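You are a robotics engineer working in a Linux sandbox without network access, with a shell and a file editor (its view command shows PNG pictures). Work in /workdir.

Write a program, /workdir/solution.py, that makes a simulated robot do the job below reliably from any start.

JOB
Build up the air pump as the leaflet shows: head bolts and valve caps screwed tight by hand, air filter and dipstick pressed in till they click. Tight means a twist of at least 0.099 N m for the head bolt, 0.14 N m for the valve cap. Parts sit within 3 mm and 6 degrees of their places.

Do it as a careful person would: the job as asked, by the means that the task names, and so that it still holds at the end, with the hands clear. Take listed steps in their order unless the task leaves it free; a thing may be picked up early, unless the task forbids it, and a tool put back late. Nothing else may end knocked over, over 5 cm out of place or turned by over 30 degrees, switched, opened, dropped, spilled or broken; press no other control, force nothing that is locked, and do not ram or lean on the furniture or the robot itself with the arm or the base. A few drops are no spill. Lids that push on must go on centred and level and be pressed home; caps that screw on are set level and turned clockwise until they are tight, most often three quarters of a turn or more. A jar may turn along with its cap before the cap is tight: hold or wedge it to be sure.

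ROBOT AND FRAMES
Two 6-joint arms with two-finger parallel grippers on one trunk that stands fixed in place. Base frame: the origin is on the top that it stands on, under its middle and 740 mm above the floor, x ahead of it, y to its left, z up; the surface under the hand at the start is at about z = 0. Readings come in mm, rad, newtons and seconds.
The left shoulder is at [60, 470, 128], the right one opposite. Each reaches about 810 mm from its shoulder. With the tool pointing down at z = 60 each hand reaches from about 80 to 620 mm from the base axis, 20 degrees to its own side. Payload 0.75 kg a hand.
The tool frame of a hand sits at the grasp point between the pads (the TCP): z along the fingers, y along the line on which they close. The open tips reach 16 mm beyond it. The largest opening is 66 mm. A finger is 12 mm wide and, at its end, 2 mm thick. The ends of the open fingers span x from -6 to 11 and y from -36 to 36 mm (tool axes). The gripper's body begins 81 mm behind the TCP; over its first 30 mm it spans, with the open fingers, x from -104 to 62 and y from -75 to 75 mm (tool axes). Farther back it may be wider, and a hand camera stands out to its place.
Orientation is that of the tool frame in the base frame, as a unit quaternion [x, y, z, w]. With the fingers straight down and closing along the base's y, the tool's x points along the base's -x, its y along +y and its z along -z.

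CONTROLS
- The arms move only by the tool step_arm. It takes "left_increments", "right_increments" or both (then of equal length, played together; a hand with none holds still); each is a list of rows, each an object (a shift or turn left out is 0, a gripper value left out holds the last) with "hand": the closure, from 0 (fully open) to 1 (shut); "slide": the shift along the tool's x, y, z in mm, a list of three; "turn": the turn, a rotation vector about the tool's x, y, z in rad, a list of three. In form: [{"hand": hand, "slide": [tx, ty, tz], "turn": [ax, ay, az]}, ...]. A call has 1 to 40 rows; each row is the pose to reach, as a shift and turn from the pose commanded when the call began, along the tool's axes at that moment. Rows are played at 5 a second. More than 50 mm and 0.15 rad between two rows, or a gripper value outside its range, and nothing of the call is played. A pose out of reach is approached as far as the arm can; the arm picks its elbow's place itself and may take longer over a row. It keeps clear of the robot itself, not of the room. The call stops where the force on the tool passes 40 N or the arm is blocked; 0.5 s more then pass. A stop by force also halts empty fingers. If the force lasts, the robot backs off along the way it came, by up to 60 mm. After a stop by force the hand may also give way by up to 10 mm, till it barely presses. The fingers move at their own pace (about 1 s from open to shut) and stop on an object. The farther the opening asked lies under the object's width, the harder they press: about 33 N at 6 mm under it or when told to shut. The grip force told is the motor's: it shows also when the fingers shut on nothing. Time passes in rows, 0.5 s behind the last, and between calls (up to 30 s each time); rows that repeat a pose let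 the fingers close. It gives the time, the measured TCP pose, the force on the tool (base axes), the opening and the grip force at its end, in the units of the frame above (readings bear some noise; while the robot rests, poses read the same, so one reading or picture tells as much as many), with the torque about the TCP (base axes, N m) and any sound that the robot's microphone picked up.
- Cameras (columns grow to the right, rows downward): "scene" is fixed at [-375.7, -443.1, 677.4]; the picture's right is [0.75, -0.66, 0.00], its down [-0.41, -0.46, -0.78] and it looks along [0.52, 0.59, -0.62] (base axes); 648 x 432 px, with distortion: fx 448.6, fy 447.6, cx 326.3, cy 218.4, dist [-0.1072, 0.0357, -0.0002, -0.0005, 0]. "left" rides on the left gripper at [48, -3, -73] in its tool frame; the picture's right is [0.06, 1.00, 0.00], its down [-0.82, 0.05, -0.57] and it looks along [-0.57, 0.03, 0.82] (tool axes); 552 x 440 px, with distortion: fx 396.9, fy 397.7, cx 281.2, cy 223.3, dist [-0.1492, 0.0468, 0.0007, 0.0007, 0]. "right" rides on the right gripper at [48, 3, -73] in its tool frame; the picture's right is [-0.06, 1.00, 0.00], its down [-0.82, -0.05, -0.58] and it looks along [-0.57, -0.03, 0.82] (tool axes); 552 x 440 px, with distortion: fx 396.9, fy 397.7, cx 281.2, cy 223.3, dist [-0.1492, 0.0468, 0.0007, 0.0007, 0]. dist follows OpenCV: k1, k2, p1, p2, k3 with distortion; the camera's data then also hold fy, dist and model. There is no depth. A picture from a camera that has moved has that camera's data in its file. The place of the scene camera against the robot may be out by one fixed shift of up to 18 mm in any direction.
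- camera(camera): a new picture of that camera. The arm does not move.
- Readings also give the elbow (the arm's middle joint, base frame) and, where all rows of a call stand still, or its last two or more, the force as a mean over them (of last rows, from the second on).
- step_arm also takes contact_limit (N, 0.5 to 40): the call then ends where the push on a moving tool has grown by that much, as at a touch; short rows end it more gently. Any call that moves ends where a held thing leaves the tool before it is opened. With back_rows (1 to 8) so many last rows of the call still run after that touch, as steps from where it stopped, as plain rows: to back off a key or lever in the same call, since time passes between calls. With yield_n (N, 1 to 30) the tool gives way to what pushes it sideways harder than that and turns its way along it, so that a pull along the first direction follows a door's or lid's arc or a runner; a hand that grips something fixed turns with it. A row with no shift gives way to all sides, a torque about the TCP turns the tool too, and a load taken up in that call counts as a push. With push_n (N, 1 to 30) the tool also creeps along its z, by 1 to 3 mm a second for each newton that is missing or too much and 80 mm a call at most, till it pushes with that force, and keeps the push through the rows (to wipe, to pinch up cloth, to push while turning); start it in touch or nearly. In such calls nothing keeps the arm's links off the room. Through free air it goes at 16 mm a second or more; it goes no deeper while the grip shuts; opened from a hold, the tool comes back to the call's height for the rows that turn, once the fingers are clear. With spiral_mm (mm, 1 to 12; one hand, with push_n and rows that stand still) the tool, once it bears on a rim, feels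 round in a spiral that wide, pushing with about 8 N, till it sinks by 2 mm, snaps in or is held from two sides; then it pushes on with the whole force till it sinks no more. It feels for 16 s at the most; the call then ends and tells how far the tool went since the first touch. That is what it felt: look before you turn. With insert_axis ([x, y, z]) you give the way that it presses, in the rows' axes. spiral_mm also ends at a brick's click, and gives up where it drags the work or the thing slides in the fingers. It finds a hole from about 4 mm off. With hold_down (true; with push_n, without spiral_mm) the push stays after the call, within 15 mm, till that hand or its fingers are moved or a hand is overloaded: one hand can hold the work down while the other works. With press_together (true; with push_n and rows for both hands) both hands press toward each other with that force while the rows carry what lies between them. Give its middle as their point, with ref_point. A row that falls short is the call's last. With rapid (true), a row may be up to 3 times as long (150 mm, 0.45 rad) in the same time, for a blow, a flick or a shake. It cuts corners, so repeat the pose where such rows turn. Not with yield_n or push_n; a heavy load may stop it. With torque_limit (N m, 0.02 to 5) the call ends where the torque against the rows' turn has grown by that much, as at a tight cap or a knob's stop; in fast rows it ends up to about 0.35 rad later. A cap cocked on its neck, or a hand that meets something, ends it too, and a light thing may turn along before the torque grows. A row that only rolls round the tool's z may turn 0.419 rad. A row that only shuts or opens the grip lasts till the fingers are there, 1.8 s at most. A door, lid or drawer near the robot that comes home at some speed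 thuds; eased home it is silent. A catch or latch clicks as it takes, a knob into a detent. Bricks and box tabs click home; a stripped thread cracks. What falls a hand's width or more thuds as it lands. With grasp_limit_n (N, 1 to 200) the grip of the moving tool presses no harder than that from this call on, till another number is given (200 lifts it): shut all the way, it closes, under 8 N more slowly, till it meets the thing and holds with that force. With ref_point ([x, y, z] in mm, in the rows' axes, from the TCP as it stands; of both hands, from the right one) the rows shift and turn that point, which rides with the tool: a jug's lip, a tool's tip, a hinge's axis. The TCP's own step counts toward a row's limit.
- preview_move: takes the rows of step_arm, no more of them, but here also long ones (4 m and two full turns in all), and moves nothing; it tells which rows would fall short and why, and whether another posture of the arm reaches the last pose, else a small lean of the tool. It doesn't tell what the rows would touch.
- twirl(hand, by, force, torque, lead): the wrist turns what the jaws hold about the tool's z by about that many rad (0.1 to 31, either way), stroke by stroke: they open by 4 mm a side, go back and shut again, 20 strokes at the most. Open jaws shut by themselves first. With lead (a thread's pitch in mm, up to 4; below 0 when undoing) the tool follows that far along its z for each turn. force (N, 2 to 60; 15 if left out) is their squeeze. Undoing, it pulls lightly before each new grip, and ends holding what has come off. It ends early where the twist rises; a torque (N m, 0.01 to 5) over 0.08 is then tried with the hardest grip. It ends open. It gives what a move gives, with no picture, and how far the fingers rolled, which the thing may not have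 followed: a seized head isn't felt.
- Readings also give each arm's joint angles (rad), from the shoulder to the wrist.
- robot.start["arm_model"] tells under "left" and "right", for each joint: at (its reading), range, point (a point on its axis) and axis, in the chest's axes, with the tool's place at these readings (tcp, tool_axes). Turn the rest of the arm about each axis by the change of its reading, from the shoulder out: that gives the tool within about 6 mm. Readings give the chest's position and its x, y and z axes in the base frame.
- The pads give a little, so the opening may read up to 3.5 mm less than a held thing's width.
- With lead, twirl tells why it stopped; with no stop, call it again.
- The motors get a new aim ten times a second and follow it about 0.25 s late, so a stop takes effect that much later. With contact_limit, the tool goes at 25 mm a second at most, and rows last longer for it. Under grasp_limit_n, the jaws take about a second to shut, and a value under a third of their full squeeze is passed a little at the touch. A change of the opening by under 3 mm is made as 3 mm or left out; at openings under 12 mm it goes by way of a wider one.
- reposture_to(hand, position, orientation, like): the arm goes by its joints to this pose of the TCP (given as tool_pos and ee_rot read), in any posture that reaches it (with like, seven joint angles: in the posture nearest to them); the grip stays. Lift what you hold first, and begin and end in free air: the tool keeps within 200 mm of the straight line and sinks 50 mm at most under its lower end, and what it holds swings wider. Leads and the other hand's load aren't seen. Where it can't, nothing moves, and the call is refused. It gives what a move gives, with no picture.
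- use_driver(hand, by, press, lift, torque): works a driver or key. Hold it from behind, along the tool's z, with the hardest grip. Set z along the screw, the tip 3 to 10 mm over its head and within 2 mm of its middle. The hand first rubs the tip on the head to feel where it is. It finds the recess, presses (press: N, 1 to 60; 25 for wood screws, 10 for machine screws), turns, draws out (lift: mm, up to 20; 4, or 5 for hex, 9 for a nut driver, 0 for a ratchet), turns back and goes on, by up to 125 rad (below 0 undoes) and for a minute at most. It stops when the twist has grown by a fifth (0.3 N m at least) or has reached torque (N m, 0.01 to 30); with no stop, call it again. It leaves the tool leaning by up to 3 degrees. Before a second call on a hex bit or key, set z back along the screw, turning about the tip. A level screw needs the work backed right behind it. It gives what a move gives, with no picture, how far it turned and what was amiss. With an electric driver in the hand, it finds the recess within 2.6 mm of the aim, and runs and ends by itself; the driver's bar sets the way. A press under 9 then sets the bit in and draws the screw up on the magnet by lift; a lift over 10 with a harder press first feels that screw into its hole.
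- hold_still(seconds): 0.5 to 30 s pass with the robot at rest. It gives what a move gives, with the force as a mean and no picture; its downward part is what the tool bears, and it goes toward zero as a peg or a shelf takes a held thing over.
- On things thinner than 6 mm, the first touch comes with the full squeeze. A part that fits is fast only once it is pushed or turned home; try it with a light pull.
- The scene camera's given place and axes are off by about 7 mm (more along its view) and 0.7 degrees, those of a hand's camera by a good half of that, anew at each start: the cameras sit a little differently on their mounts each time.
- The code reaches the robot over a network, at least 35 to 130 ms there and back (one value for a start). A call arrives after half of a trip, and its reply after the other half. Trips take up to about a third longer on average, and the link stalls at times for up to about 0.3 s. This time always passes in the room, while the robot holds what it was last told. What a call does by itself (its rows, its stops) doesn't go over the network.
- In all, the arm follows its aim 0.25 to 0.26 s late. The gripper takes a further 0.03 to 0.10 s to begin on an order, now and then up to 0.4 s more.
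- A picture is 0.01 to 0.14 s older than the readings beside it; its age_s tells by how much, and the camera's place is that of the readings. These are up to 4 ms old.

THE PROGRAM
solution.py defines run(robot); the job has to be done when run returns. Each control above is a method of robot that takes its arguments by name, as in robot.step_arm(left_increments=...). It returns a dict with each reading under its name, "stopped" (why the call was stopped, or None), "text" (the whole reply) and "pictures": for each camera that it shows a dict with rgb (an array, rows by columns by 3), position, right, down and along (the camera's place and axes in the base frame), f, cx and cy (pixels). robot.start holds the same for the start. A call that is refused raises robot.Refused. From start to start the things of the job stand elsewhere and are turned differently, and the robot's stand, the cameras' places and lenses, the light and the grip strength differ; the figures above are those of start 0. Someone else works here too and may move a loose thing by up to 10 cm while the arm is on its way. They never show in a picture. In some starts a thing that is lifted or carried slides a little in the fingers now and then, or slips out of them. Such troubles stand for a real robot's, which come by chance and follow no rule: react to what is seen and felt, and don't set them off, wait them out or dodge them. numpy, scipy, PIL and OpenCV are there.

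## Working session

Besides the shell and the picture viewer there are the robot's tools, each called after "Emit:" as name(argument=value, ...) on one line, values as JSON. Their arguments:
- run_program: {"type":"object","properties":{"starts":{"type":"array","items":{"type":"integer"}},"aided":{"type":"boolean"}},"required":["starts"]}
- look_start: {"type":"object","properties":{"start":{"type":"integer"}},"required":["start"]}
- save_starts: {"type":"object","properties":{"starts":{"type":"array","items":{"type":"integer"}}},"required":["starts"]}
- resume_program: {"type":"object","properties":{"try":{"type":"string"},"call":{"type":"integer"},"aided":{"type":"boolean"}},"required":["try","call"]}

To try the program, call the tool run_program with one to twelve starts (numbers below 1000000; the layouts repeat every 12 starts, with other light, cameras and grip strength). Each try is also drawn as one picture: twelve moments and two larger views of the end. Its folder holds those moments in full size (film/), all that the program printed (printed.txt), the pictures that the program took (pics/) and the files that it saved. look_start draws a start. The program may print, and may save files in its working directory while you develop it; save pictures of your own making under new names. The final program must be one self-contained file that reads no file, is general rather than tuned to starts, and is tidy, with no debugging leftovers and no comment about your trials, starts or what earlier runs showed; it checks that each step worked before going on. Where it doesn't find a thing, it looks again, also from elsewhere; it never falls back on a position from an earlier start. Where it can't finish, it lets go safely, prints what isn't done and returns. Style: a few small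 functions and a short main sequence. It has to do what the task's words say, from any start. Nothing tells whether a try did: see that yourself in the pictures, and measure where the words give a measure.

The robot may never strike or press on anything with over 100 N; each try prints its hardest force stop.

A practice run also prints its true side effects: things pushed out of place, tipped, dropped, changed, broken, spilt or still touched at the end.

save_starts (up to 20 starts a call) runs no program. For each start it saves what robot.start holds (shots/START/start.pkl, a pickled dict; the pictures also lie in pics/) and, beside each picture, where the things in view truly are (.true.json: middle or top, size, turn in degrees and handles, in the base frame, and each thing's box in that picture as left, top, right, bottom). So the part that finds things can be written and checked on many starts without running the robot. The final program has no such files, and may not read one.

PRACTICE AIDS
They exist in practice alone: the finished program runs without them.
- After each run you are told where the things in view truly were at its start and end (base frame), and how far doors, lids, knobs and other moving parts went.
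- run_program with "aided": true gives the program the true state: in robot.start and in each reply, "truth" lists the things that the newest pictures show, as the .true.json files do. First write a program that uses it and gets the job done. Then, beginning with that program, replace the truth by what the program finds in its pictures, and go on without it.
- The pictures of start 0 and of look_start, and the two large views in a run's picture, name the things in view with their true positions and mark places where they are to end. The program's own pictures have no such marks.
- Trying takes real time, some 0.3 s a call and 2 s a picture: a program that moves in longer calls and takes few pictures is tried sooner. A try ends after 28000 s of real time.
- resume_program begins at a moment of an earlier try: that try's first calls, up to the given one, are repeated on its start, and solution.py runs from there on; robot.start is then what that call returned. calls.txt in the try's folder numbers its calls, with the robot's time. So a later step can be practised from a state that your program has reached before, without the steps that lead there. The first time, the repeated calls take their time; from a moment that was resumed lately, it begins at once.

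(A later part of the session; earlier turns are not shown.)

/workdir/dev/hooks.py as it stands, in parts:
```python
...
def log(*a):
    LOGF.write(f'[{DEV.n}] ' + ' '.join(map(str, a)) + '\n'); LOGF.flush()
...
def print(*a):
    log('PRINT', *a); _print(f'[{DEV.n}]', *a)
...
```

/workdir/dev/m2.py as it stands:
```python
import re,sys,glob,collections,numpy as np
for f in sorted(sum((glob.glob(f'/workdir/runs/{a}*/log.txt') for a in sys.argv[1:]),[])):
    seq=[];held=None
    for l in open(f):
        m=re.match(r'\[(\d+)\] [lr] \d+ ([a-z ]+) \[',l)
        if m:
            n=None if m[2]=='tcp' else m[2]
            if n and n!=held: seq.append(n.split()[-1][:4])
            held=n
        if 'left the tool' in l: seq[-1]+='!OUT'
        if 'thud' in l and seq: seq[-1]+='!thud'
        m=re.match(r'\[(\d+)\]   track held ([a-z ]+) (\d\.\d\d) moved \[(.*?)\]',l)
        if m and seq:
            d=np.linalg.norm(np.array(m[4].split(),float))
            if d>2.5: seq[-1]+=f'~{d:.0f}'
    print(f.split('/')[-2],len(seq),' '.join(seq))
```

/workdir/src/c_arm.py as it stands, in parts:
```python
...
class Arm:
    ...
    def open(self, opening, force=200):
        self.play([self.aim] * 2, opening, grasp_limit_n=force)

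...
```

Emit:
run_program(starts=[0,1,2,3,4,5,6,7,8,9,10,11], aided=true)

```text
start 0: the program ran to its end; ended at 2305 s after 1902 calls; force stops 0; side effects: none; picture: runs/030_start0/film.png
truly, at the start (base frame, mm): piston middle [0.0, 104.0, 17.0], turned -96.0 degrees; piston pin middle [25.0, -100.0, 21.0], turned 1.0 degrees; cylinder barrel middle [24.0, 270.0, 28.0], turned -77.0 degrees; cylinder head middle [148.0, 226.0, 14.0], turned -98.0 degrees; brass valve middle [27.0, -173.0, 7.0], turned -67.0 degrees; valve spring middle [75.0, -56.0, 8.0], turned -68.0 degrees; brass valve middle [103.0, -141.0, 7.0], turned -115.0 degrees; valve spring middle [48.0, -248.0, 8.0], turned -115.0 degrees; head bolt middle [210.0, -131.0, 57.0], turned -90.0 degrees; head bolt middle [210.0, -167.0, 57.0], turned -90.0 degrees; head bolt middle [210.0, -203.0, 57.0], turned -90.0 degrees; head bolt middle [210.0, -239.0, 57.0], turned -90.0 degrees; valve cap middle [244.0, -33.0, 11.0], turned -55.0 degrees; valve cap middle [120.0, -198.0, 11.0], turned -68.0 degrees; air filter middle [220.0, 336.0, 50.0], turned -90.0 degrees; dipstick middle [220.0, 274.0, 26.0], turned -90.0 degrees
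truly, at the end (base frame, mm): cylinder barrel middle [155.0, 53.0, 86.0], turned -91.0 degrees; cylinder head middle [155.0, 52.0, 122.0], turned -91.0 degrees; head bolt middle [133.0, 31.0, 98.0], turned -30.0 degrees; head bolt middle [177.0, 74.0, 98.0], turned 86.0 degrees; head bolt middle [177.0, 30.0, 98.0], turned -134.0 degrees; head bolt middle [133.0, 75.0, 98.0], turned 170.0 degrees; valve cap middle [155.0, 100.0, 140.0], turned -48.0 degrees; valve cap middle [154.0, 4.0, 140.0], turned -62.0 degrees; air filter middle [155.0, 52.0, 148.0], turned -135.0 degrees; dipstick middle [108.0, 53.0, 34.0], turned -41.0 degrees; silicone spray can middle [543.0, 495.0, 100.0], turned -84.0 degrees; leaflet middle [430.0, 133.0, 133.0], turned -85.0 degrees; wood block middle [542.0, -428.0, 20.0], turned -87.0 degrees; grease tin middle [545.0, -300.0, 30.0], turned -85.0 degrees; crankcase middle [147.0, 53.0, 46.0], turned -91.0 degrees; carton middle [543.0, 613.0, 20.0], turned -87.0 degrees
[1207] fit_valve: the fingers missed the valve
[1221] fit_valve: the valve is not where it was
[1902] The pump is built up.

start 1: the program ran to its end; ended at 2525 s after 2053 calls; force stops 0; side effects: none; picture: runs/030_start1/film.png
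truly, at the start (base frame, mm): piston middle [42.0, 112.0, 17.0], turned -60.0 degrees; piston pin middle [25.0, -100.0, 21.0], turned 1.0 degrees; cylinder barrel middle [12.0, 293.0, 28.0], turned -80.0 degrees; cylinder head middle [134.0, 206.0, 14.0], turned -96.0 degrees; brass valve middle [138.0, -248.0, 7.0], turned -97.0 degrees; valve spring middle [145.0, -107.0, 8.0], turned -125.0 degrees; brass valve middle [-7.0, -262.0, 7.0], turned -84.0 degrees; valve spring middle [-9.0, -183.0, 8.0], turned -92.0 degrees; head bolt middle [210.0, -131.0, 57.0], turned -90.0 degrees; head bolt middle [210.0, -167.0, 57.0], turned -90.0 degrees; head bolt middle [210.0, -203.0, 57.0], turned -90.0 degrees; head bolt middle [210.0, -239.0, 57.0], turned -90.0 degrees; valve cap middle [98.0, -99.0, 11.0], turned -107.0 degrees; valve cap middle [245.0, -46.0, 11.0], turned -88.0 degrees; air filter middle [220.0, 336.0, 50.0], turned -90.0 degrees; dipstick middle [220.0, 274.0, 26.0], turned -90.0 degrees
truly, at the end (base frame, mm): cylinder barrel middle [155.0, 51.0, 86.0], turned -90.0 degrees; cylinder head middle [155.0, 51.0, 122.0], turned -89.0 degrees; head bolt middle [177.0, 72.0, 98.0], turned 88.0 degrees; head bolt middle [133.0, 28.0, 98.0], turned -27.0 degrees; head bolt middle [177.0, 28.0, 98.0], turned -89.0 degrees; head bolt middle [133.0, 72.0, 98.0], turned -153.0 degrees; valve cap middle [155.0, 99.0, 140.0], turned -107.0 degrees; valve cap middle [156.0, 3.0, 140.0], turned -60.0 degrees; air filter middle [155.0, 51.0, 148.0], turned -134.0 degrees; dipstick middle [108.0, 50.0, 34.0], turned -41.0 degrees; silicone spray can middle [543.0, 495.0, 100.0], turned -84.0 degrees; wood block middle [542.0, -428.0, 20.0], turned -87.0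 degrees; grease tin middle [545.0, -300.0, 30.0], turned -85.0 degrees; crankcase middle [147.0, 51.0, 46.0], turned -90.0 degrees; carton middle [543.0, 613.0, 20.0], turned -87.0 degrees
[145] fit_piston: the piston's bore does not show
[164] fit_piston: the piston is not where it was
[2053] The pump is built up.

start 2: the program ran to its end; ended at 2370 s after 1986 calls; force stops 0; side effects: none; picture: runs/030_start2/film.png
truly, at the start (base frame, mm): piston middle [-1.0, 138.0, 17.0], turned -125.0 degrees; piston pin middle [25.0, -100.0, 21.0], turned 1.0 degrees; cylinder barrel middle [15.0, 258.0, 28.0], turned -60.0 degrees; cylinder head middle [123.0, 240.0, 14.0], turned -83.0 degrees; brass valve middle [-12.0, -78.0, 7.0], turned -104.0 degrees; valve spring middle [16.0, -180.0, 8.0], turned -72.0 degrees; brass valve middle [94.0, -87.0, 7.0], turned -104.0 degrees; valve spring middle [-29.0, -154.0, 8.0], turned -87.0 degrees; head bolt middle [210.0, -131.0, 57.0], turned -90.0 degrees; head bolt middle [210.0, -167.0, 57.0], turned -90.0 degrees; head bolt middle [210.0, -203.0, 57.0], turned -90.0 degrees; head bolt middle [210.0, -239.0, 57.0], turned -90.0 degrees; valve cap middle [164.0, -50.0, 11.0], turned -107.0 degrees; valve cap middle [141.0, -201.0, 11.0], turned -111.0 degrees; air filter middle [220.0, 336.0, 50.0], turned -90.0 degrees; dipstick middle [220.0, 274.0, 26.0], turned -90.0 degrees
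truly, at the end (base frame, mm): cylinder barrel middle [171.0, 48.0, 86.0], turned -58.0 degrees; cylinder head middle [171.0, 48.0, 122.0], turned -58.0 degrees; head bolt middle [178.0, 78.0, 98.0], turned 105.0 degrees; head bolt middle [141.0, 54.0, 98.0], turned 119.0 degrees; head bolt middle [202.0, 41.0, 98.0], turned -40.0 degrees; head bolt middle [164.0, 17.0, 98.0], turned -17.0 degrees; valve cap middle [145.0, 88.0, 140.0], turned -65.0 degrees; valve cap middle [197.0, 7.0, 140.0], turned -71.0 degrees; air filter middle [171.0, 48.0, 148.0], turned -102.0 degrees; dipstick middle [132.0, 22.0, 34.0], turned 0.0 degrees; silicone spray can middle [543.0, 495.0, 100.0], turned -84.0 degrees; wood block middle [542.0, -428.0, 20.0], turned -87.0 degrees; grease tin middle [545.0, -300.0, 30.0], turned -85.0 degrees; crankcase middle [164.0, 44.0, 46.0], turned -58.0 degrees; carton middle [543.0, 613.0, 20.0], turned -87.0 degrees
[308] fit_barrel: the barrel is not where it was
[948] screw_bolt: the pump is not where it was
[1986] The pump is built up.

start 3: the program ran to its end; ended at 2218 s after 1846 calls; force stops 1, the hardest at 43 N; side effects: none; picture: runs/030_start3/film.png
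truly, at the start (base frame, mm): piston middle [12.0, 99.0, 17.0], turned -102.0 degrees; piston pin middle [25.0, -100.0, 21.0], turned 1.0 degrees; cylinder barrel middle [12.0, 280.0, 28.0], turned -105.0 degrees; cylinder head middle [133.0, 206.0, 14.0], turned -83.0 degrees; brass valve middle [-15.0, -128.0, 7.0], turned -74.0 degrees; valve spring middle [25.0, -186.0, 8.0], turned -105.0 degrees; brass valve middle [126.0, -284.0, 7.0], turned -114.0 degrees; valve spring middle [92.0, -97.0, 8.0], turned -107.0 degrees; head bolt middle [210.0, -131.0, 57.0], turned -90.0 degrees; head bolt middle [210.0, -167.0, 57.0], turned -90.0 degrees; head bolt middle [210.0, -203.0, 57.0], turned -90.0 degrees; head bolt middle [210.0, -239.0, 57.0], turned -90.0 degrees; valve cap middle [246.0, -27.0, 11.0], turned -97.0 degrees; valve cap middle [156.0, -151.0, 11.0], turned -87.0 degrees; air filter middle [220.0, 336.0, 50.0], turned -90.0 degrees; dipstick middle [220.0, 274.0, 26.0], turned -90.0 degrees
truly, at the end (base frame, mm): cylinder barrel middle [154.0, 50.0, 86.0], turned -91.0 degrees; cylinder head middle [154.0, 50.0, 122.0], turned -91.0 degrees; head bolt middle [176.0, 72.0, 98.0], turned 126.0 degrees; head bolt middle [132.0, 72.0, 98.0], turned 61.0 degrees; head bolt middle [176.0, 28.0, 98.0], turned -74.0 degrees; head bolt middle [132.0, 28.0, 98.0], turned -50.0 degrees; valve cap middle [154.0, 2.0, 140.0], turned -115.0 degrees; valve cap middle [155.0, 98.0, 140.0], turned -82.0 degrees; air filter middle [154.0, 50.0, 148.0], turned -135.0 degrees; dipstick middle [107.0, 50.0, 34.0], turned -27.0 degrees; silicone spray can middle [543.0, 495.0, 100.0], turned -84.0 degrees; wood block middle [542.0, -428.0, 20.0], turned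 -87.0 degrees; grease tin middle [545.0, -300.0, 30.0], turned -85.0 degrees; crankcase middle [146.0, 50.0, 46.0], turned -90.0 degrees; carton middle [543.0, 613.0, 20.0], turned -87.0 degrees
[1744] fit_dipstick: the dipstick does not click in
[1846] The pump is built up.

start 4: the program did not end by itself; ended at 150 s after 114 calls; force stops 0; side effects: none; picture: runs/030_start4/film.png
truly, at the start (base frame, mm): piston middle [13.0, 221.0, 17.0], turned -71.0 degrees; piston pin middle [25.0, -100.0, 21.0], turned 1.0 degrees; cylinder barrel middle [25.0, 309.0, 28.0], turned -107.0 degrees; cylinder head middle [109.0, 264.0, 14.0], turned -91.0 degrees; brass valve middle [-17.0, -173.0, 7.0], turned -64.0 degrees; valve spring middle [-36.0, -74.0, 8.0], turned -71.0 degrees; brass valve middle [127.0, -260.0, 7.0], turned -71.0 degrees; valve spring middle [31.0, -226.0, 8.0], turned -65.0 degrees; head bolt middle [210.0, -131.0, 57.0], turned -90.0 degrees; head bolt middle [210.0, -167.0, 57.0], turned -90.0 degrees; head bolt middle [210.0, -203.0, 57.0], turned -90.0 degrees; head bolt middle [210.0, -239.0, 57.0], turned -90.0 degrees; valve cap middle [203.0, -52.0, 11.0], turned -75.0 degrees; valve cap middle [147.0, -129.0, 11.0], turned -100.0 degrees; air filter middle [220.0, 336.0, 50.0], turned -90.0 degrees; dipstick middle [220.0, 274.0, 26.0], turned -90.0 degrees
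truly, at the end (base frame, mm): piston middle [13.0, 221.0, 17.0], turned -71.0 degrees; piston pin middle [25.0, -100.0, 21.0], turned 1.0 degrees; cylinder barrel middle [25.0, 309.0, 28.0], turned -107.0 degrees; cylinder head middle [109.0, 264.0, 14.0], turned -91.0 degrees; brass valve middle [-17.0, -173.0, 7.0], turned -64.0 degrees; valve spring middle [-36.0, -74.0, 8.0], turned -71.0 degrees; brass valve middle [127.0, -260.0, 7.0], turned -71.0 degrees; valve spring middle [31.0, -226.0, 8.0], turned -65.0 degrees; head bolt middle [210.0, -131.0, 57.0], turned -90.0 degrees; head bolt middle [210.0, -167.0, 57.0], turned -90.0 degrees; head bolt middle [210.0, -203.0, 57.0], turned -90.0 degrees; head bolt middle [210.0, -239.0, 57.0], turned -90.0 degrees; valve cap middle [203.0, -52.0, 11.0], turned -75.0 degrees; valve cap middle [147.0, -129.0, 11.0], turned -100.0 degrees; air filter middle [220.0, 336.0, 50.0], turned -90.0 degrees; dipstick middle [220.0, 274.0, 26.0], turned -90.0 degrees

start 5: the program ran to its end; ended at 1640 s after 1405 calls; force stops 0; side effects: none; picture: runs/030_start5/film.png
truly, at the start (base frame, mm): piston middle [35.0, 173.0, 17.0], turned -91.0 degrees; piston pin middle [25.0, -100.0, 21.0], turned 1.0 degrees; cylinder barrel middle [12.0, 263.0, 28.0], turned -75.0 degrees; cylinder head middle [118.0, 221.0, 14.0], turned -95.0 degrees; brass valve middle [-49.0, -113.0, 7.0], turned -124.0 degrees; valve spring middle [27.0, -192.0, 8.0], turned -75.0 degrees; brass valve middle [104.0, -244.0, 7.0], turned -72.0 degrees; valve spring middle [137.0, -281.0, 8.0], turned -103.0 degrees; head bolt middle [210.0, -131.0, 57.0], turned -90.0 degrees; head bolt middle [210.0, -167.0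, 57.0], turned -90.0 degrees; head bolt middle [210.0, -203.0, 57.0], turned -90.0 degrees; head bolt middle [210.0, -239.0, 57.0], turned -90.0 degrees; valve cap middle [255.0, -46.0, 11.0], turned -115.0 degrees; valve cap middle [152.0, -86.0, 11.0], turned -98.0 degrees; air filter middle [220.0, 336.0, 50.0], turned -90.0 degrees; dipstick middle [220.0, 274.0, 26.0], turned -90.0 degrees
truly, at the end (base frame, mm): cylinder barrel middle [155.0, 50.0, 86.0], turned -90.0 degrees; cylinder head middle [155.0, 50.0, 122.0], turned -91.0 degrees; brass valve middle [-51.0, -110.0, 7.0], turned -127.0 degrees; valve spring middle [27.0, -192.0, 8.0], turned -75.0 degrees; brass valve middle [156.0, 99.0, 120.0], turned -54.0 degrees; valve spring middle [137.0, -281.0, 8.0], turned -103.0 degrees; head bolt middle [177.0, 72.0, 98.0], turned 127.0 degrees; head bolt middle [177.0, 28.0, 98.0], turned -97.0 degrees; head bolt middle [133.0, 72.0, 98.0], turned -163.0 degrees; head bolt middle [133.0, 28.0, 98.0], turned -50.0 degrees; valve cap middle [255.0, -46.0, 11.0], turned -115.0 degrees; valve cap middle [152.0, -86.0, 11.0], turned -98.0 degrees; air filter middle [220.0, 336.0, 50.0], turned -90.0 degrees; dipstick middle [220.0, 274.0, 26.0], turned -90.0 degrees; crankcase middle [147.0, 51.0, 46.0], turned -90.0 degrees; silicone spray can middle [543.0, 495.0, 100.0], turned -84.0 degrees
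[226] start_pin: the fingers missed the piston pin
[1294] fit_valve: the right hand finds no clear way
[1324] fit_valve: the right hand finds no clear way
[1359] fit_valve: the right hand finds no clear way
[1387] fit_valve: the right hand finds no clear way
[1395] fit_valve: the right hand finds no clear way
[1403] fit_valve: the right hand finds no clear way
[1405] Stopped: the right hand finds no clear way. Not done: fit_valve, fit_spring, fit_spring, set_cap, set_cap, screw_cap, screw_cap, fit_filter, fit_dipstick

start 6: the program ran to its end; ended at 2493 s after 2012 calls; force stops 0; side effects: none; picture: runs/030_start6/film.png
truly, at the start (base frame, mm): piston middle [25.0, 89.0, 17.0], turned -109.0 degrees; piston pin middle [25.0, -100.0, 21.0], turned 1.0 degrees; cylinder head middle [146.0, 224.0, 14.0], turned -96.0 degrees; brass valve middle [55.0, -139.0, 7.0], turned -101.0 degrees; valve spring middle [69.0, -100.0, 8.0], turned -118.0 degrees; brass valve middle [131.0, -248.0, 7.0], turned -123.0 degrees; valve spring middle [-39.0, -188.0, 8.0], turned -107.0 degrees; head bolt middle [210.0, -131.0, 57.0], turned -90.0 degrees; head bolt middle [210.0, -167.0, 57.0], turned -90.0 degrees; head bolt middle [210.0, -203.0, 57.0], turned -90.0 degrees; head bolt middle [210.0, -239.0, 57.0], turned -90.0 degrees; valve cap middle [112.0, -103.0, 11.0], turned -95.0 degrees; valve cap middle [107.0, -192.0, 11.0], turned -102.0 degrees; air filter middle [220.0, 336.0, 50.0], turned -90.0 degrees; dipstick middle [220.0, 274.0, 26.0], turned -90.0 degrees; leaflet middle [387.0, 4.0, 133.0], turned -98.0 degrees
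truly, at the end (base frame, mm): cylinder barrel middle [156.0, 50.0, 86.0], turned -90.0 degrees; cylinder head middle [156.0, 50.0, 122.0], turned -90.0 degrees; head bolt middle [134.0, 28.0, 98.0], turned -35.0 degrees; head bolt middle [178.0, 72.0, 98.0], turned 89.0 degrees; head bolt middle [178.0, 28.0, 98.0], turned -92.0 degrees; head bolt middle [134.0, 72.0, 98.0], turned 177.0 degrees; valve cap middle [156.0, 98.0, 140.0], turned -82.0 degrees; valve cap middle [156.0, 2.0, 140.0], turned -91.0 degrees; air filter middle [156.0, 50.0, 148.0], turned -135.0 degrees; dipstick middle [109.0, 49.0, 34.0], turned -41.0 degrees; silicone spray can middle [543.0, 495.0, 100.0], turned -84.0 degrees; wood block middle [542.0, -428.0, 20.0], turned -87.0 degrees; grease tin middle [545.0, -300.0, 30.0], turned -85.0 degrees; crankcase middle [148.0, 50.0, 46.0], turned -90.0 degrees
[1317] fit_valve: the fingers missed the valve
[1331] fit_valve: the valve is not where it was
[2012] The pump is built up.

start 7: the program ran to its end; ended at 2302 s after 1936 calls; force stops 0; side effects: none; picture: runs/030_start7/film.png
truly, at the start (base frame, mm): piston middle [35.0, 137.0, 17.0], turned -90.0 degrees; piston pin middle [25.0, -100.0, 21.0], turned 1.0 degrees; cylinder barrel middle [18.0, 247.0, 28.0], turned -91.0 degrees; cylinder head middle [148.0, 238.0, 14.0], turned -94.0 degrees; brass valve middle [8.0, -162.0, 7.0], turned -101.0 degrees; valve spring middle [32.0, -210.0, 8.0], turned -92.0 degrees; brass valve middle [108.0, -304.0, 7.0], turned -124.0 degrees; valve spring middle [-12.0, -234.0, 8.0], turned -93.0 degrees; head bolt middle [210.0, -131.0, 57.0], turned -90.0 degrees; head bolt middle [210.0, -167.0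, 57.0], turned -90.0 degrees; head bolt middle [210.0, -203.0, 57.0], turned -90.0 degrees; head bolt middle [210.0, -239.0, 57.0], turned -90.0 degrees; valve cap middle [154.0, -67.0, 11.0], turned -52.0 degrees; valve cap middle [139.0, -161.0, 11.0], turned -78.0 degrees; air filter middle [220.0, 336.0, 50.0], turned -90.0 degrees; dipstick middle [220.0, 274.0, 26.0], turned -90.0 degrees
truly, at the end (base frame, mm): cylinder barrel middle [156.0, 50.0, 86.0], turned -90.0 degrees; cylinder head middle [155.0, 50.0, 122.0], turned -90.0 degrees; head bolt middle [178.0, 72.0, 98.0], turned 86.0 degrees; head bolt middle [178.0, 28.0, 98.0], turned -73.0 degrees; head bolt middle [134.0, 72.0, 98.0], turned -155.0 degrees; head bolt middle [134.0, 28.0, 98.0], turned -75.0 degrees; valve cap middle [155.0, 98.0, 140.0], turned -31.0 degrees; valve cap middle [156.0, 2.0, 140.0], turned -74.0 degrees; air filter middle [155.0, 50.0, 148.0], turned -135.0 degrees; dipstick middle [109.0, 50.0, 34.0], turned -54.0 degrees; silicone spray can middle [543.0, 495.0, 100.0], turned -84.0 degrees; wood block middle [542.0, -428.0, 20.0], turned -87.0 degrees; grease tin middle [545.0, -300.0, 30.0], turned -85.0 degrees; crankcase middle [148.0, 50.0, 46.0], turned -90.0 degrees; leaflet middle [382.0, 19.0, 133.0], turned -79.0 degrees; carton middle [543.0, 613.0, 20.0], turned -87.0 degrees
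[1492] set_cap: the valve cap does not sit right
[1936] The pump is built up.

start 8: the program ran to its end; ended at 3001 s after 2496 calls; force stops 1, the hardest at 44 N; side effects: ac cap1 is still touched; picture: runs/030_start8/film.png
truly, at the start (base frame, mm): piston middle [43.0, 136.0, 17.0], turned -105.0 degrees; piston pin middle [25.0, -100.0, 21.0], turned 1.0 degrees; cylinder barrel middle [42.0, 276.0, 28.0], turned -84.0 degrees; cylinder head middle [137.0, 233.0, 14.0], turned -94.0 degrees; brass valve middle [-37.0, -109.0, 7.0], turned -93.0 degrees; valve spring middle [88.0, -169.0, 8.0], turned -88.0 degrees; brass valve middle [8.0, -152.0, 7.0], turned -118.0 degrees; valve spring middle [45.0, -237.0, 8.0], turned -61.0 degrees; head bolt middle [210.0, -131.0, 57.0], turned -90.0 degrees; head bolt middle [210.0, -167.0, 57.0], turned -90.0 degrees; head bolt middle [210.0, -203.0, 57.0], turned -90.0 degrees; head bolt middle [210.0, -239.0, 57.0], turned -90.0 degrees; valve cap middle [123.0, -127.0, 11.0], turned -74.0 degrees; valve cap middle [116.0, -221.0, 11.0], turned -91.0 degrees; air filter middle [220.0, 336.0, 50.0], turned -90.0 degrees; dipstick middle [220.0, 274.0, 26.0], turned -90.0 degrees
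truly, at the end (base frame, mm): cylinder barrel middle [155.0, 52.0, 86.0], turned -90.0 degrees; cylinder head middle [155.0, 52.0, 122.0], turned -90.0 degrees; brass valve middle [155.0, 4.0, 120.0], turned -102.0 degrees; valve spring middle [155.0, 5.0, 134.0], turned -53.0 degrees; head bolt middle [177.0, 74.0, 98.0], turned 127.0 degrees; head bolt middle [133.0, 74.0, 98.0], turned 87.0 degrees; head bolt middle [177.0, 30.0, 98.0], turned -131.0 degrees; head bolt middle [133.0, 30.0, 98.0], turned -43.0 degrees; valve cap middle [155.0, 100.0, 145.0], turned -52.0 degrees; valve cap middle [155.0, 4.0, 152.0], turned 162.0 degrees; air filter middle [220.0, 336.0, 50.0], turned -90.0 degrees; dipstick middle [220.0, 274.0, 26.0], turned -90.0 degrees; crankcase middle [147.0, 52.0, 46.0], turned -90.0 degrees; leaflet middle [395.0, 103.0, 133.0], turned -96.0 degrees; silicone spray can middle [543.0, 495.0, 100.0], turned -84.0 degrees; carton middle [543.0, 613.0, 20.0], turned -87.0 degrees
[1302] fit_valve: the fingers missed the valve
[1325] fit_valve: the valve is not where it was
[1657] set_cap: the valve cap has slipped
[1890] set_cap: the valve cap does not go in
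[2100] set_cap: the valve cap does not go in
[2311] set_cap: the valve cap does not go in
[2397] set_cap: the pump is not where it was
out of dev time

start 9: the program ran to its end; ended at 2777 s after 2324 calls; force stops 0; side effects: none; picture: runs/030_start9/film.png
truly, at the start (base frame, mm): piston middle [17.0, 156.0, 17.0], turned -62.0 degrees; piston pin middle [25.0, -100.0, 21.0], turned 1.0 degrees; cylinder barrel middle [33.0, 245.0, 28.0], turned -95.0 degrees; cylinder head middle [123.0, 259.0, 14.0], turned -85.0 degrees; brass valve middle [103.0, -210.0, 7.0], turned -86.0 degrees; valve spring middle [83.0, -144.0, 8.0], turned -106.0 degrees; brass valve middle [123.0, -302.0, 7.0], turned -87.0 degrees; valve spring middle [17.0, -227.0, 8.0], turned -83.0 degrees; head bolt middle [210.0, -131.0, 57.0], turned -90.0 degrees; head bolt middle [210.0, -167.0, 57.0], turned -90.0 degrees; head bolt middle [210.0, -203.0, 57.0], turned -90.0 degrees; head bolt middle [210.0, -239.0, 57.0], turned -90.0 degrees; valve cap middle [168.0, -50.0, 11.0], turned -102.0 degrees; valve cap middle [75.0, -84.0, 11.0], turned -106.0 degrees; air filter middle [220.0, 336.0, 50.0], turned -90.0 degrees; dipstick middle [220.0, 274.0, 26.0], turned -90.0 degrees
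truly, at the end (base frame, mm): cylinder barrel middle [151.0, 59.0, 86.0], turned -97.0 degrees; cylinder head middle [151.0, 59.0, 122.0], turned -97.0 degrees; head bolt middle [175.0, 78.0, 98.0], turned 45.0 degrees; head bolt middle [131.0, 83.0, 98.0], turned 81.0 degrees; head bolt middle [170.0, 35.0, 98.0], turned -79.0 degrees; head bolt middle [126.0, 40.0, 98.0], turned -55.0 degrees; valve cap middle [157.0, 106.0, 140.0], turned -111.0 degrees; valve cap middle [145.0, 11.0, 140.0], turned -103.0 degrees; air filter middle [151.0, 59.0, 148.0], turned -149.0 degrees; dipstick middle [104.0, 64.0, 34.0], turned -60.0 degrees; silicone spray can middle [543.0, 495.0, 100.0], turned -84.0 degrees; wood block middle [542.0, -428.0, 20.0], turned -87.0 degrees; grease tin middle [545.0, -300.0, 30.0], turned -85.0 degrees; crankcase middle [143.0, 60.0, 46.0], turned -96.0 degrees; carton middle [543.0, 613.0, 20.0], turned -87.0 degrees
[1933] fit_dipstick: the dipstick does not sit right
[2070] fit_dipstick: the dipstick does not sit right
[2239] fit_dipstick: the dipstick does not sit right
[2324] The pump is built up.

start 10: the program ran to its end; ended at 664 s after 564 calls; force stops 0; side effects: none; picture: runs/030_start10/film.png
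truly, at the start (base frame, mm): piston middle [17.0, 200.0, 17.0], turned -59.0 degrees; piston pin middle [25.0, -100.0, 21.0], turned 1.0 degrees; cylinder barrel middle [12.0, 298.0, 28.0], turned -59.0 degrees; cylinder head middle [123.0, 209.0, 14.0], turned -96.0 degrees; brass valve middle [62.0, -54.0, 7.0], turned -82.0 degrees; brass valve middle [134.0, -251.0, 7.0], turned -102.0 degrees; valve spring middle [34.0, -253.0, 8.0], turned -94.0 degrees; head bolt middle [210.0, -131.0, 57.0], turned -90.0 degrees; head bolt middle [210.0, -167.0, 57.0], turned -90.0 degrees; head bolt middle [210.0, -203.0, 57.0], turned -90.0 degrees; head bolt middle [210.0, -239.0, 57.0], turned -90.0 degrees; valve cap middle [91.0, -112.0, 11.0], turned -90.0 degrees; valve cap middle [144.0, -117.0, 11.0], turned -68.0 degrees; air filter middle [220.0, 336.0, 50.0], turned -90.0 degrees; dipstick middle [220.0, 274.0, 26.0], turned -90.0 degrees; leaflet middle [426.0, 76.0, 133.0], turned -89.0 degrees
truly, at the end (base frame, mm): piston middle [154.0, 50.0, 82.0], turned -90.0 degrees; piston pin middle [50.0, -54.0, 5.0], turned 21.0 degrees; cylinder barrel middle [12.0, 298.0, 28.0], turned -59.0 degrees; cylinder head middle [123.0, 209.0, 14.0], turned -96.0 degrees; brass valve middle [63.0, -53.0, 7.0], turned -83.0 degrees; brass valve middle [134.0, -251.0, 7.0], turned -102.0 degrees; valve spring middle [34.0, -253.0, 8.0], turned -94.0 degrees; head bolt middle [210.0, -131.0, 57.0], turned -90.0 degrees; head bolt middle [210.0, -167.0, 57.0], turned -90.0 degrees; head bolt middle [210.0, -203.0, 57.0], turned -90.0 degrees; head bolt middle [210.0, -239.0, 57.0], turned -90.0 degrees; valve cap middle [91.0, -112.0, 11.0], turned -90.0 degrees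; valve cap middle [144.0, -117.0, 11.0], turned -68.0 degrees; air filter middle [220.0, 336.0, 50.0], turned -90.0 degrees; dipstick middle [220.0, 274.0, 26.0], turned -90.0 degrees; crankcase middle [147.0, 50.0, 46.0], turned -90.0 degrees
[227] start_pin: the fingers missed the piston pin
[242] start_pin: the piston pin is not where it was
[306] start_pin: the piston pin is not where it was
[377] start_pin: the piston pin is not where it was
[443] start_pin: the piston pin is not where it was
[562] start_pin: the piston pin is not where it was
[564] Stopped: the piston pin is not where it was. Not done: start_pin, push_pin, fit_barrel, fit_head, set_bolt, set_bolt, set_bolt, set_bolt, screw_bolt, screw_bolt, screw_bolt, screw_bolt, fit_valve, fit_valve, fit_spring, fit_spring, set_cap, set_cap, screw_cap, screw_cap, fit_filter, fit_dipstick

start 11: the program ran to its end; ended at 1816 s after 1602 calls; force stops 0; side effects: none; picture: runs/030_start11/film.png
truly, at the start (base frame, mm): piston middle [24.0, 106.0, 17.0], turned -114.0 degrees; piston pin middle [25.0, -200.0, 21.0], turned 1.0 degrees; cylinder barrel middle [125.0, 235.0, 28.0], turned -61.0 degrees; cylinder head middle [132.0, 112.0, 14.0], turned -98.0 degrees; brass valve middle [-6.0, -265.0, 7.0], turned -57.0 degrees; valve spring middle [-51.0, -257.0, 8.0], turned -102.0 degrees; brass valve middle [56.0, -235.0, 7.0], turned -114.0 degrees; valve spring middle [12.0, -342.0, 8.0], turned -73.0 degrees; head bolt middle [210.0, -231.0, 57.0], turned -90.0 degrees; head bolt middle [210.0, -267.0, 57.0], turned -90.0 degrees; head bolt middle [210.0, -303.0, 57.0], turned -90.0 degrees; head bolt middle [210.0, -339.0, 57.0], turned -90.0 degrees; valve cap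 middle [119.0, -204.0, 11.0], turned -81.0 degrees; valve cap middle [145.0, -288.0, 11.0], turned -89.0 degrees; air filter middle [220.0, 236.0, 50.0], turned -90.0 degrees; dipstick middle [220.0, 174.0, 26.0], turned -90.0 degrees
truly, at the end (base frame, mm): cylinder barrel middle [155.0, -52.0, 86.0], turned -90.0 degrees; cylinder head middle [155.0, -52.0, 122.0], turned -90.0 degrees; brass valve middle [156.0, -100.0, 120.0], turned -81.0 degrees; valve spring middle [155.0, -4.0, 135.0], turned -132.0 degrees; brass valve middle [155.0, -4.0, 120.0], turned -106.0 degrees; valve spring middle [12.0, -342.0, 8.0], turned -73.0 degrees; head bolt middle [177.0, -74.0, 98.0], turned -126.0 degrees; head bolt middle [177.0, -30.0, 98.0], turned -50.0 degrees; head bolt middle [133.0, -30.0, 98.0], turned -104.0 degrees; head bolt middle [133.0, -74.0, 98.0], turned -49.0 degrees; valve cap middle [119.0, -204.0, 11.0], turned -81.0 degrees; valve cap middle [145.0, -288.0, 11.0], turned -89.0 degrees; air filter middle [220.0, 236.0, 50.0], turned -90.0 degrees; dipstick middle [220.0, 174.0, 26.0], turned -90.0 degrees; crankcase middle [147.0, -51.0, 46.0], turned -90.0 degrees; silicone spray can middle [543.0, 395.0, 100.0], turned -84.0 degrees
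[1343] fit_spring: the fingers missed the valve spring
[1440] fit_spring: the fingers missed the valve spring
[1472] fit_spring: the fingers missed the valve spring
[1504] fit_spring: the fingers missed the valve spring
[1536] fit_spring: the fingers missed the valve spring
[1568] fit_spring: the fingers missed the valve spring
[1600] fit_spring: the fingers missed the valve spring
[1602] Stopped: the fingers missed the valve spring. Not done: fit_spring, set_cap, set_cap, screw_cap, screw_cap, fit_filter, fit_dipstick
```

```bash
cd /workdir; python3 dev/m2.py 030; echo; tail -5 runs/030_start4/log.txt | cut -c1-200; cat runs/030_start4/printed.txt | tail; tail -3 runs/030_start4/calls.txt; ls runs/030_start4; grep -h "=== step" runs/030_start0/log.txt | cut -c1-90
```

```text
030_start0 16 pist pin barr head bolt bolt bolt bolt valv valv spri spri cap cap filt dips
030_start1 16 pist pin barr head bolt bolt bolt bolt valv valv spri spri cap cap filt dips
030_start10 1 pist
030_start11 11 pist pin barr head bolt bolt bolt bolt valv valv spri
030_start2 16 pist pin barr head bolt bolt bolt bolt!OUT valv valv spri spri cap cap filt dips
030_start3 18 pist pin barr head~4 bolt bolt bolt bolt valv valv spri spri cap cap filt dips dips dips
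030_start4 0 
030_start5 11 pist pin barr head bolt bolt bolt bolt valv valv valv
030_start6 16 pist pin barr~3 head bolt bolt bolt bolt valv valv spri~3 spri cap cap filt dips
030_start7 17 pist~3 pin barr head bolt bolt bolt bolt valv valv spri spri cap cap cap filt dips
030_start8 19 pist pin barr head bolt bolt~3 bolt bolt valv valv spri spri cap cap!OUT cap cap cap cap cap
030_start9 19 pist pin barr head bolt~6 bolt bolt bolt valv valv spri spri cap cap~3 filt dips dips dips~4 dips

[106]   track loose crankcase 0.83 moved [-0.31 -0.33 -0.04] at [157.68  49.32  -0.00] r[-0.01 -0.00  0.30]
[109] l 9 tcp [-151.13  241.40  225.02] z [ 0.56 18.88] yaw -90 lag [ 0.37 -1.49 -0.54] F [-1.00 -3.00  0.00] M -0.02 w 66.0 0.0
[110]   track loose crankcase 0.69 moved [-0.32 -0.21  0.18] at [157.61  49.38  -0.00] r[-0.01 -0.00  0.30]
[113] l 6 tcp [-52.95 211.23 223.60] z [-0.61 19.56] yaw -90 lag [ 2.09 -1.96  0.98] F [-0.00  3.00 -2.00] M 0.00 w 66.0 0.0
[114]   track loose crankcase 0.73 moved [-0.10  0.11 -0.05] at [157.64  49.37  -0.00] r[-0.01 -0.00  0.30]
112 148.4 s preview_move
113 150.2 s step_arm
114 150.3 s camera
calls.txt
film
film.png
log.txt
looks.pkl
pics
printed.txt
solution.py
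state_70_0.pkl
[70] === step 0 fit_piston () clock 91 real 105 cpu 16
[204] === step 1 start_pin () clock 272 real 449 cpu 68
[283] === step 2 push_pin () clock 357 real 525 cpu 76
[303] === step 3 fit_barrel () clock 379 real 542 cpu 78
[387] === step 4 fit_head () clock 470 real 640 cpu 86
[448] === step 5 set_bolt ((22, 22),) clock 531 real 712 cpu 93
[531] === step 6 set_bolt ((-22, -22),) clock 628 real 871 cpu 102
[611] === step 7 set_bolt ((-22, 22),) clock 716 real 995 cpu 110
[693] === step 8 set_bolt ((22, -22),) clock 822 real 1163 cpu 119
[772] === step 9 screw_bolt ((22, 22),) clock 911 real 1304 cpu 127
[869] === step 10 screw_bolt ((-22, -22),) clock 1057 real 1590 cpu 134
[956] === step 11 screw_bolt ((-22, 22),) clock 1185 real 1837 cpu 142
[1036] === step 12 screw_bolt ((22, -22),) clock 1308 real 2083 cpu 148
[1120] === step 13 fit_valve ((0, 48),) clock 1432 real 2349 cpu 155
[1182] === step 14 fit_valve ((0, -48),) clock 1502 real 2426 cpu 163
[1336] === step 15 fit_spring ((0, 48),) clock 1651 real 2580 cpu 192
[1428] === step 16 fit_spring ((0, -48),) clock 1746 real 2756 cpu 203
[1487] === step 17 set_cap ((0, 48),) clock 1804 real 2841 cpu 210
[1556] === step 18 set_cap ((0, -48),) clock 1873 real 2943 cpu 219
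[1617] === step 19 screw_cap ((0, 48),) clock 1936 real 3047 cpu 227
[1685] === step 20 screw_cap ((0, -48),) clock 2040 real 3297 cpu 231
[1754] === step 21 fit_filter () clock 2136 real 3515 cpu 237
[1828] === step 22 fit_dipstick () clock 2217 real 3666 cpu 246
```

```bash
cd /workdir; dmesg 2>/dev/null | tail -5; L(){ awk -F'[][]' -v a=$2 -v b=$3 '$2>=a && $2<=b' runs/030_start$1/log.txt | grep -v "track on\|track loose [^pv]" | cut -c1-170; }; L 10 205 230; echo; L 5 208 228
```

```text
[206] r 11 tcp [  1.23 -56.53 129.15] z [ 0.24 33.15] yaw 90 lag [-1.79 -0.96 -1.90] F [ 1.00  4.00 -1.00] M 0.02 w 66.0 0.0
[211] CHOICE right ['15.0/-5/30', '15.0/-5/30', '5.6/12/30', '15.0/13/30']
[213] r 10 tcp [-129.00 -168.99   87.27] z [ 0.39 29.00] yaw 90 lag [-1.27 -1.22 -0.79] F [ 0.00  4.00 -2.00] M -0.06 w 66.0 0.1
[214]   track loose piston pin 0.74 moved [0.26 0.22 0.10] at [  26.82 -100.00   20.80] r[-90.00  -0.51   0.51]
[216] r 3 tcp [-130.57 -170.99   56.37] z [-0.14 28.33] yaw 91 lag [0.13 0.88 0.13] F [-1.00  1.00  1.00] M 0.00 w 66.0 0.1
[217]   track loose piston pin 0.61 moved [0.03 0.05 0.03] at [  26.82 -100.00   20.80] r[-90.00  -0.49   0.49]
[218] r 2 tcp [-131.36 -171.40   55.77] z [-0.28 28.33] yaw 91 lag [0.93 1.28 0.73] F [-0.00  1.00  1.00] M 0.06 w 26.0 0.0
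[219] r 3 tcp [-130.62 -170.05   47.64] z [-0.05 28.62] yaw 91 lag [ 0.12 -0.62 -1.58] F [1.00 0.00 3.00] M -0.02 w 26.0 0.0
[220] r 3 tcp [-130.66 -169.50   41.71] z [ 0.04 28.54] yaw 91 lag [ 0.39 -1.12 -2.10] F [-1.00  1.00  2.00] M -0.01 w 26.0 0.0
[221] r 3 tcp [-130.22 -169.12   37.53] z [-0.01 28.47] yaw 91 lag [ 0.20 -1.58 -1.96] F [0.00 1.00 3.00] M -0.04 w 26.0 0.2
[222] r 3 tcp [-130.11 -169.69   33.10] z [ 0.05 28.48] yaw 91 lag [ 0.20 -1.38 -0.56] F [-0.00  1.00  2.00] M -0.04 w 26.0 0.1
[223] r 2 tcp [-130.09 -170.51   31.97] z [ 0.12 28.56] yaw 91 lag [ 0.20 -0.63 -1.19] F [-1.00 -0.00  3.00] M -0.04 w 26.0 0.1
[224] r 1 tcp [-129.25 -169.97   31.70] z [-0.23 28.96] yaw 91 lag [-0.40 -0.89 -1.40] F [-1.00 -0.00  2.00] M -0.00 w 26.0 0.0
[225]   track loose piston pin 0.54 moved [ 0.57 -0.03  0.15] at [  26.90 -100.03   20.81] r[-90.00  -0.45   0.45]
[226] r 2 tcp [-129.70 -171.21   30.38] z [-0.25 28.60] yaw 91 lag [0.40 0.91 0.70] F [ 0.00 -1.00  1.00] M -0.01 w 0.0 22.6
[227] r 2 tcp [-128.51 -171.02   30.32] z [ 0.09 28.71] yaw 90 lag [-0.80  0.61  0.70] F [1.00 1.00 1.00] M 0.01 w 26.0 0.1
[227] PRINT start_pin: the fingers missed the piston pin
[228] r 1 tcp [-128.25 -171.44   29.99] z [ 0.20 28.56] yaw 90 lag [-0.30  0.40  0.30] F [ 1.00 -2.00  1.00] M -0.05 w 26.0 0.1
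[229] r 8 tcp [-129.26 -171.26   75.66] z [-0.06 28.48] yaw 90 lag [-0.50 -0.20 -0.20] F [-1.00  0.00 -3.00] M 0.01 w 26.0 0.2
[230] l 1 tcp [ 79.66 348.94 252.79] z [-1.18 -3.03] yaw -30 lag [-1.00 -0.20  2.90] F [ 2.00 -0.00  2.00] M -0.00 w 66.0 0.0

[210] CHOICE right ['15.0/-6/30', '15.0/-6/30', '6.1/10/30', '15.0/12/30']
[212] r 10 tcp [-127.59 -168.21   87.60] z [ 0.44 29.09] yaw 90 lag [-2.48 -1.83 -1.13] F [-0.00  5.00 -1.00] M -0.06 w 65.9 0.1
[213]   track loose piston pin 0.72 moved [-0.03  0.48  0.33] at [ 20.35 -99.06  20.80] r[-90.00  -0.01   0.01]
[215] r 3 tcp [-129.99 -171.21   56.93] z [-0.32 28.15] yaw 90 lag [-0.18  0.94 -0.58] F [0.00 1.00 2.00] M -0.01 w 65.9 0.0
[216]   track loose piston pin 0.58 moved [0.08 0.04 0.14] at [ 20.37 -99.06  20.80] r[-90.00   0.05  -0.05]
[217] r 2 tcp [-129.97 -171.64   55.81] z [-0.41 28.21] yaw 90 lag [-0.28  1.34  0.42] F [0.00 1.00 2.00] M -0.00 w 26.1 0.1
[218] r 3 tcp [-130.10 -169.94   46.71] z [-0.34 28.32] yaw 90 lag [ 0.20 -0.89 -0.53] F [0.00 1.00 2.00] M -0.04 w 26.1 0.1
[219] r 3 tcp [-130.04 -170.33   40.89] z [-0.33 28.33] yaw 90 lag [ 0.20 -0.49 -0.72] F [-1.00  0.00  1.00] M -0.07 w 26.1 0.0
[220] r 3 tcp [-129.88 -168.97   37.71] z [ 0.08 28.75] yaw 90 lag [ 0.30 -1.66 -1.18] F [-2.00  0.00  2.00] M 0.03 w 26.1 0.0
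[221] r 3 tcp [-129.39 -170.33   34.08] z [ 0.15 28.77] yaw 90 lag [-0.10 -0.76 -0.48] F [-0.00  0.00  3.00] M -0.02 w 26.1 0.1
[222] r 3 tcp [-129.64 -169.71   32.12] z [ 0.16 28.78] yaw 90 lag [-0.05 -1.33 -1.27] F [0.00 1.00 3.00] M -0.08 w 26.1 0.1
[223] r 1 tcp [-129.61 -170.29   31.34] z [ 0.17 28.79] yaw 90 lag [-0.15 -0.78 -1.30] F [0.00 0.00 2.00] M -0.01 w 26.1 0.0
[224]   track loose piston pin 0.48 moved [ 0.03 -0.09  0.42] at [ 20.41 -99.10  20.81] r[-90.00   0.08  -0.08]
[225] r 2 tcp [-129.97 -171.75   28.84] z [-0.62 28.24] yaw 90 lag [-0.21  0.59  2.06] F [-1.00 -1.00  0.00] M 0.04 w 0.0 25.9
[226] r 2 tcp [-129.67 -171.79   28.69] z [-0.41 28.29] yaw 90 lag [-0.41  0.69  2.26] F [-1.00  0.00  3.00] M 0.01 w 26.1 0.0
[226] PRINT start_pin: the fingers missed the piston pin
[227] r 1 tcp [-130.82 -171.80   27.02] z [-1.39 28.09] yaw 91 lag [ 0.70 -0.20  1.60] F [ 0.00 -2.00  1.00] M 0.06 w 26.1 0.0
[228] l 1 tcp [ 73.27 354.58 257.30] z [-0.05 -2.41] yaw -30 lag [ 1.80 -2.20  0.80] F [ 3.00 -1.00  2.00] M -0.01 w 65.9 0.1
```

```bash
cd /workdir; grep -n "11.2\|hand_pose((0, -" src_old2/g_job.py | head -3; cat > dev/m3.py <<'EOF'
import re,sys,glob,collections,numpy as np
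np.set_printoptions(precision=2,suppress=True,linewidth=200)
P=re.compile(r'\[(\d+)\] ([lr]) (\d+) ([a-z ]+) \[(.*?)\] z \[(.*?)\] yaw (\S+) lag \[(.*?)\] F \[(.*?)\] M (\S+) w (\S+) (\S+)')
def rows(f):
    step=None
    for l in open(f):
        m=re.match(r'\[(\d+)\] === step (\d+) (\w+)',l)
        if m: step=m[3]
        m=P.match(l)
        if m: yield dict(n=int(m[1]),side=m[2],k=int(m[3]),name=m[4],p=np.array(m[5].split(),float),z=np.array(m[6].split(),float),yaw=float(m[7]),lag=np.array(m[8].split(),float),F=np.array(m[9].split(),float),M=float(m[10]),w=float(m[11]),g=float(m[12]),step=step)
if __name__=='__main__':
    D=collections.defaultdict(list)
    for f in glob.glob('/workdir/runs/030*/log.txt'):
        R=list(rows(f))
        for a,b in zip(R,R[1:]):
            if a['name']==b['name']=='tcp' and b['k']==2 and a['w']-b['w']>3 and a['side']==b['side']:
                D[(b['step'],'shut' if b['g']>5 else 'pre')].append(np.r_[b['p']-a['p'],a['lag'],a['F'][2],b['F'][2]])
    for k,v in D.items():
        v=np.array(v); print(k,len(v),'move',v[:,:3].mean(0),v[:,:3].std(0),'lag',v[:,3:6].mean(0),'Fz',v[:,6:].mean(0),'corr',np.corrcoef(v[:,2],v[:,5])[0,1].round(2))
EOF
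python3 dev/m3.py; grep -h "track held piston pin" runs/030*/log.txt runs/029*/log.txt| awk 'NR%4==2' | cut -c1-130
```

```text
35:    grips = [(abs(lean - 30) / 2, inv(ALONG_Y) @ hand_pose((0, -10, -.8), 90, lean) @ shift(1.3, 0, -16))
('fit_piston', 'pre') 11 move [-0.06  0.14 -1.13] [0.63 0.3  0.63] lag [ 0.06  0.67 -0.7 ] Fz [2.27 1.55] corr 0.37
('fit_piston', 'shut') 11 move [-0.07  0.16 -0.28] [0.56 0.38 0.73] lag [-0.68  0.39 -0.55] Fz [0.73 4.82] corr 0.83
('start_pin', 'pre') 12 move [-0.21 -0.54 -1.09] [0.38 0.37 0.49] lag [ 0.27  0.24 -0.18] Fz [1.92 1.67] corr -0.37
('start_pin', 'shut') 12 move [ 0.11 -0.13 -0.55] [0.4  0.75 0.91] lag [ 0.28 -0.01 -0.55] Fz [0.83 1.83] corr 0.49
('push_pin', 'pre') 10 move [ 1.21 -0.91 -0.14] [0.53 0.49 0.52] lag [ 0.14 -0.34 -1.23] Fz [-0.7 -1.6] corr -0.39
('fit_barrel', 'shut') 10 move [-0.03 -0.03 -0.03] [0.35 0.34 0.78] lag [-0.35  0.15  0.02] Fz [0.3 3. ] corr 0.66
('fit_head', 'shut') 10 move [ 0.04  0.16 -0.4 ] [0.41 0.22 0.47] lag [ 0.31 -0.04  0.13] Fz [1.3 5.7] corr 0.68
('set_bolt', 'pre') 40 move [-0.08 -0.14 -1.32] [0.52 0.38 0.49] lag [-0.32 -0.15 -1.26] Fz [1.98 1.5 ] corr 0.08
('set_bolt', 'shut') 40 move [-0.02  0.03 -0.38] [0.32 0.41 0.7 ] lag [-0.01 -0.23 -0.5 ] Fz [1.02 3.9 ] corr 0.7
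('screw_bolt', 'shut') 363 move [-0.11 -0.01  0.06] [0.58 0.52 0.82] lag [ 0.09 -0.16  0.12] Fz [-0.29  0.68] corr 0.21
('fit_valve', 'pre') 24 move [ 0.02 -0.42 -1.08] [0.35 0.42 0.47] lag [ 0.03 -0.18 -0.96] Fz [2.   1.46] corr 0.46
('fit_valve', 'shut') 24 move [ 0.04  0.02 -0.09] [0.44 0.57 0.54] lag [ 0.19  0.23 -0.06] Fz [0.08 2.38] corr 0.61
('fit_spring', 'pre') 30 move [-0.05 -0.44 -1.  ] [0.53 0.4  0.54] lag [ 0.18 -0.12 -0.76] Fz [1.83 1.1 ] corr 0.39
('fit_spring', 'shut') 18 move [-0.3  -0.14 -0.33] [0.49 1.12 0.76] lag [-0.16 -0.09 -0.17] Fz [0.44 1.56] corr 0.48
('set_cap', 'pre') 22 move [-0.14 -0.22 -1.15] [0.46 0.53 0.57] lag [-0.09 -0.08 -0.86] Fz [2.05 1.64] corr 0.16
('set_cap', 'shut') 22 move [-0.05  0.11  0.12] [0.69 0.44 0.57] lag [ 0.13  0.25 -0.05] Fz [-0.23  2.05] corr 0.72
('screw_cap', 'shut') 70 move [ 0.04  0.05 -0.4 ] [0.67 0.38 0.89] lag [ 0.17 -0.28  0.26] Fz [0.73 2.21] corr 0.24
('fit_filter', 'pre') 7 move [-0.18  0.07 -0.93] [0.19 0.11 0.27] lag [-0.51 -0.41 -0.15] Fz [2.14 1.29] corr -0.75
('fit_filter', 'shut') 7 move [-0.27  0.31 -0.49] [0.48 0.29 0.27] lag [-0.22  0.72 -0.95] Fz [1.71 4.71] corr 0.3
('fit_dipstick', 'pre') 11 move [ 0.05  0.12 -1.  ] [0.51 0.52 0.55] lag [ 0.09  0.29 -0.53] Fz [1.82 1.64] corr 0.33
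('fit_dipstick', 'shut') 11 move [-0.25 -0.1  -0.19] [0.45 0.27 0.67] lag [-0.92 -0.14 -0.55] Fz [0.91 2.36] corr 0.38
[251]   track held piston pin 0.58 moved [ 0.00  0.26 -0.13] at [-12.84  -1.31  19.54] r[ 48.76 -43.80 -77.97]
[393]   track held piston pin 0.67 moved [-0.05  0.13 -0.02] at [-10.80  -0.32  19.89] r[ 47.22 -45.80 -79.87]
[247]   track held piston pin 0.71 moved [ 0.03 -0.04  0.03] at [-13.13  -0.62  17.99] r[ 48.15 -45.88 -79.89]
[246]   track held piston pin 0.72 moved [ 0.16 -0.38  0.24] at [-12.77  -0.97  18.42] r[ 48.26 -44.54 -77.84]
[240]   track held piston pin 0.68 moved [ 0.31  1.41 -0.79] at [-13.42  -1.17  20.58] r[ 48.57 -44.45 -78.42]
[278]   track held piston pin 0.61 moved [-0.04  0.05 -0.06] at [-14.11  -0.15  17.87] r[ 46.67 -47.00 -81.43]
[246]   track held piston pin 0.62 moved [-0.03 -0.01  0.12] at [-11.71  -0.64  19.15] r[ 47.72 -45.53 -80.00]
[242]   track held piston pin 0.47 moved [ 0.02 -0.04  0.14] at [-13.83   0.14  18.38] r[ 46.74 -47.90 -82.02]
[245]   track held piston pin 0.64 moved [-0.02  0.05 -0.06] at [-13.82   0.17  18.81] r[ 47.53 -48.64 -81.11]
[245]   track held piston pin 0.54 moved [-0.14  1.43 -0.88] at [-13.71   0.71  20.24] r[ 45.58 -49.25 -83.20]
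[250]   track held piston pin 0.62 moved [0.00 0.13 0.02] at [-12.61  -0.37  19.83] r[ 47.14 -46.61 -81.34]
[1077]   track held piston pin 0.73 moved [-0.04  0.00  0.00] at [-11.75   0.05  19.73] r[ 46.52 -47.33 -81.25]
[241]   track held piston pin 0.58 moved [0.02 0.03 0.12] at [-14.41   0.26  20.07] r[ 45.90 -47.99 -82.84]
[243]   track held piston pin 0.67 moved [ 0.05 -0.18  0.13] at [-11.15  -0.13  18.85] r[ 46.77 -46.68 -81.44]
[292]   track held piston pin 0.66 moved [ 0.03  0.27 -0.13] at [-13.64  -0.58  19.01] r[ 47.54 -46.11 -80.26]
[248]   track held piston pin 0.53 moved [-0.01 -0.06  0.24] at [-12.31  -0.15  19.29] r[ 47.40 -46.88 -80.60]
```

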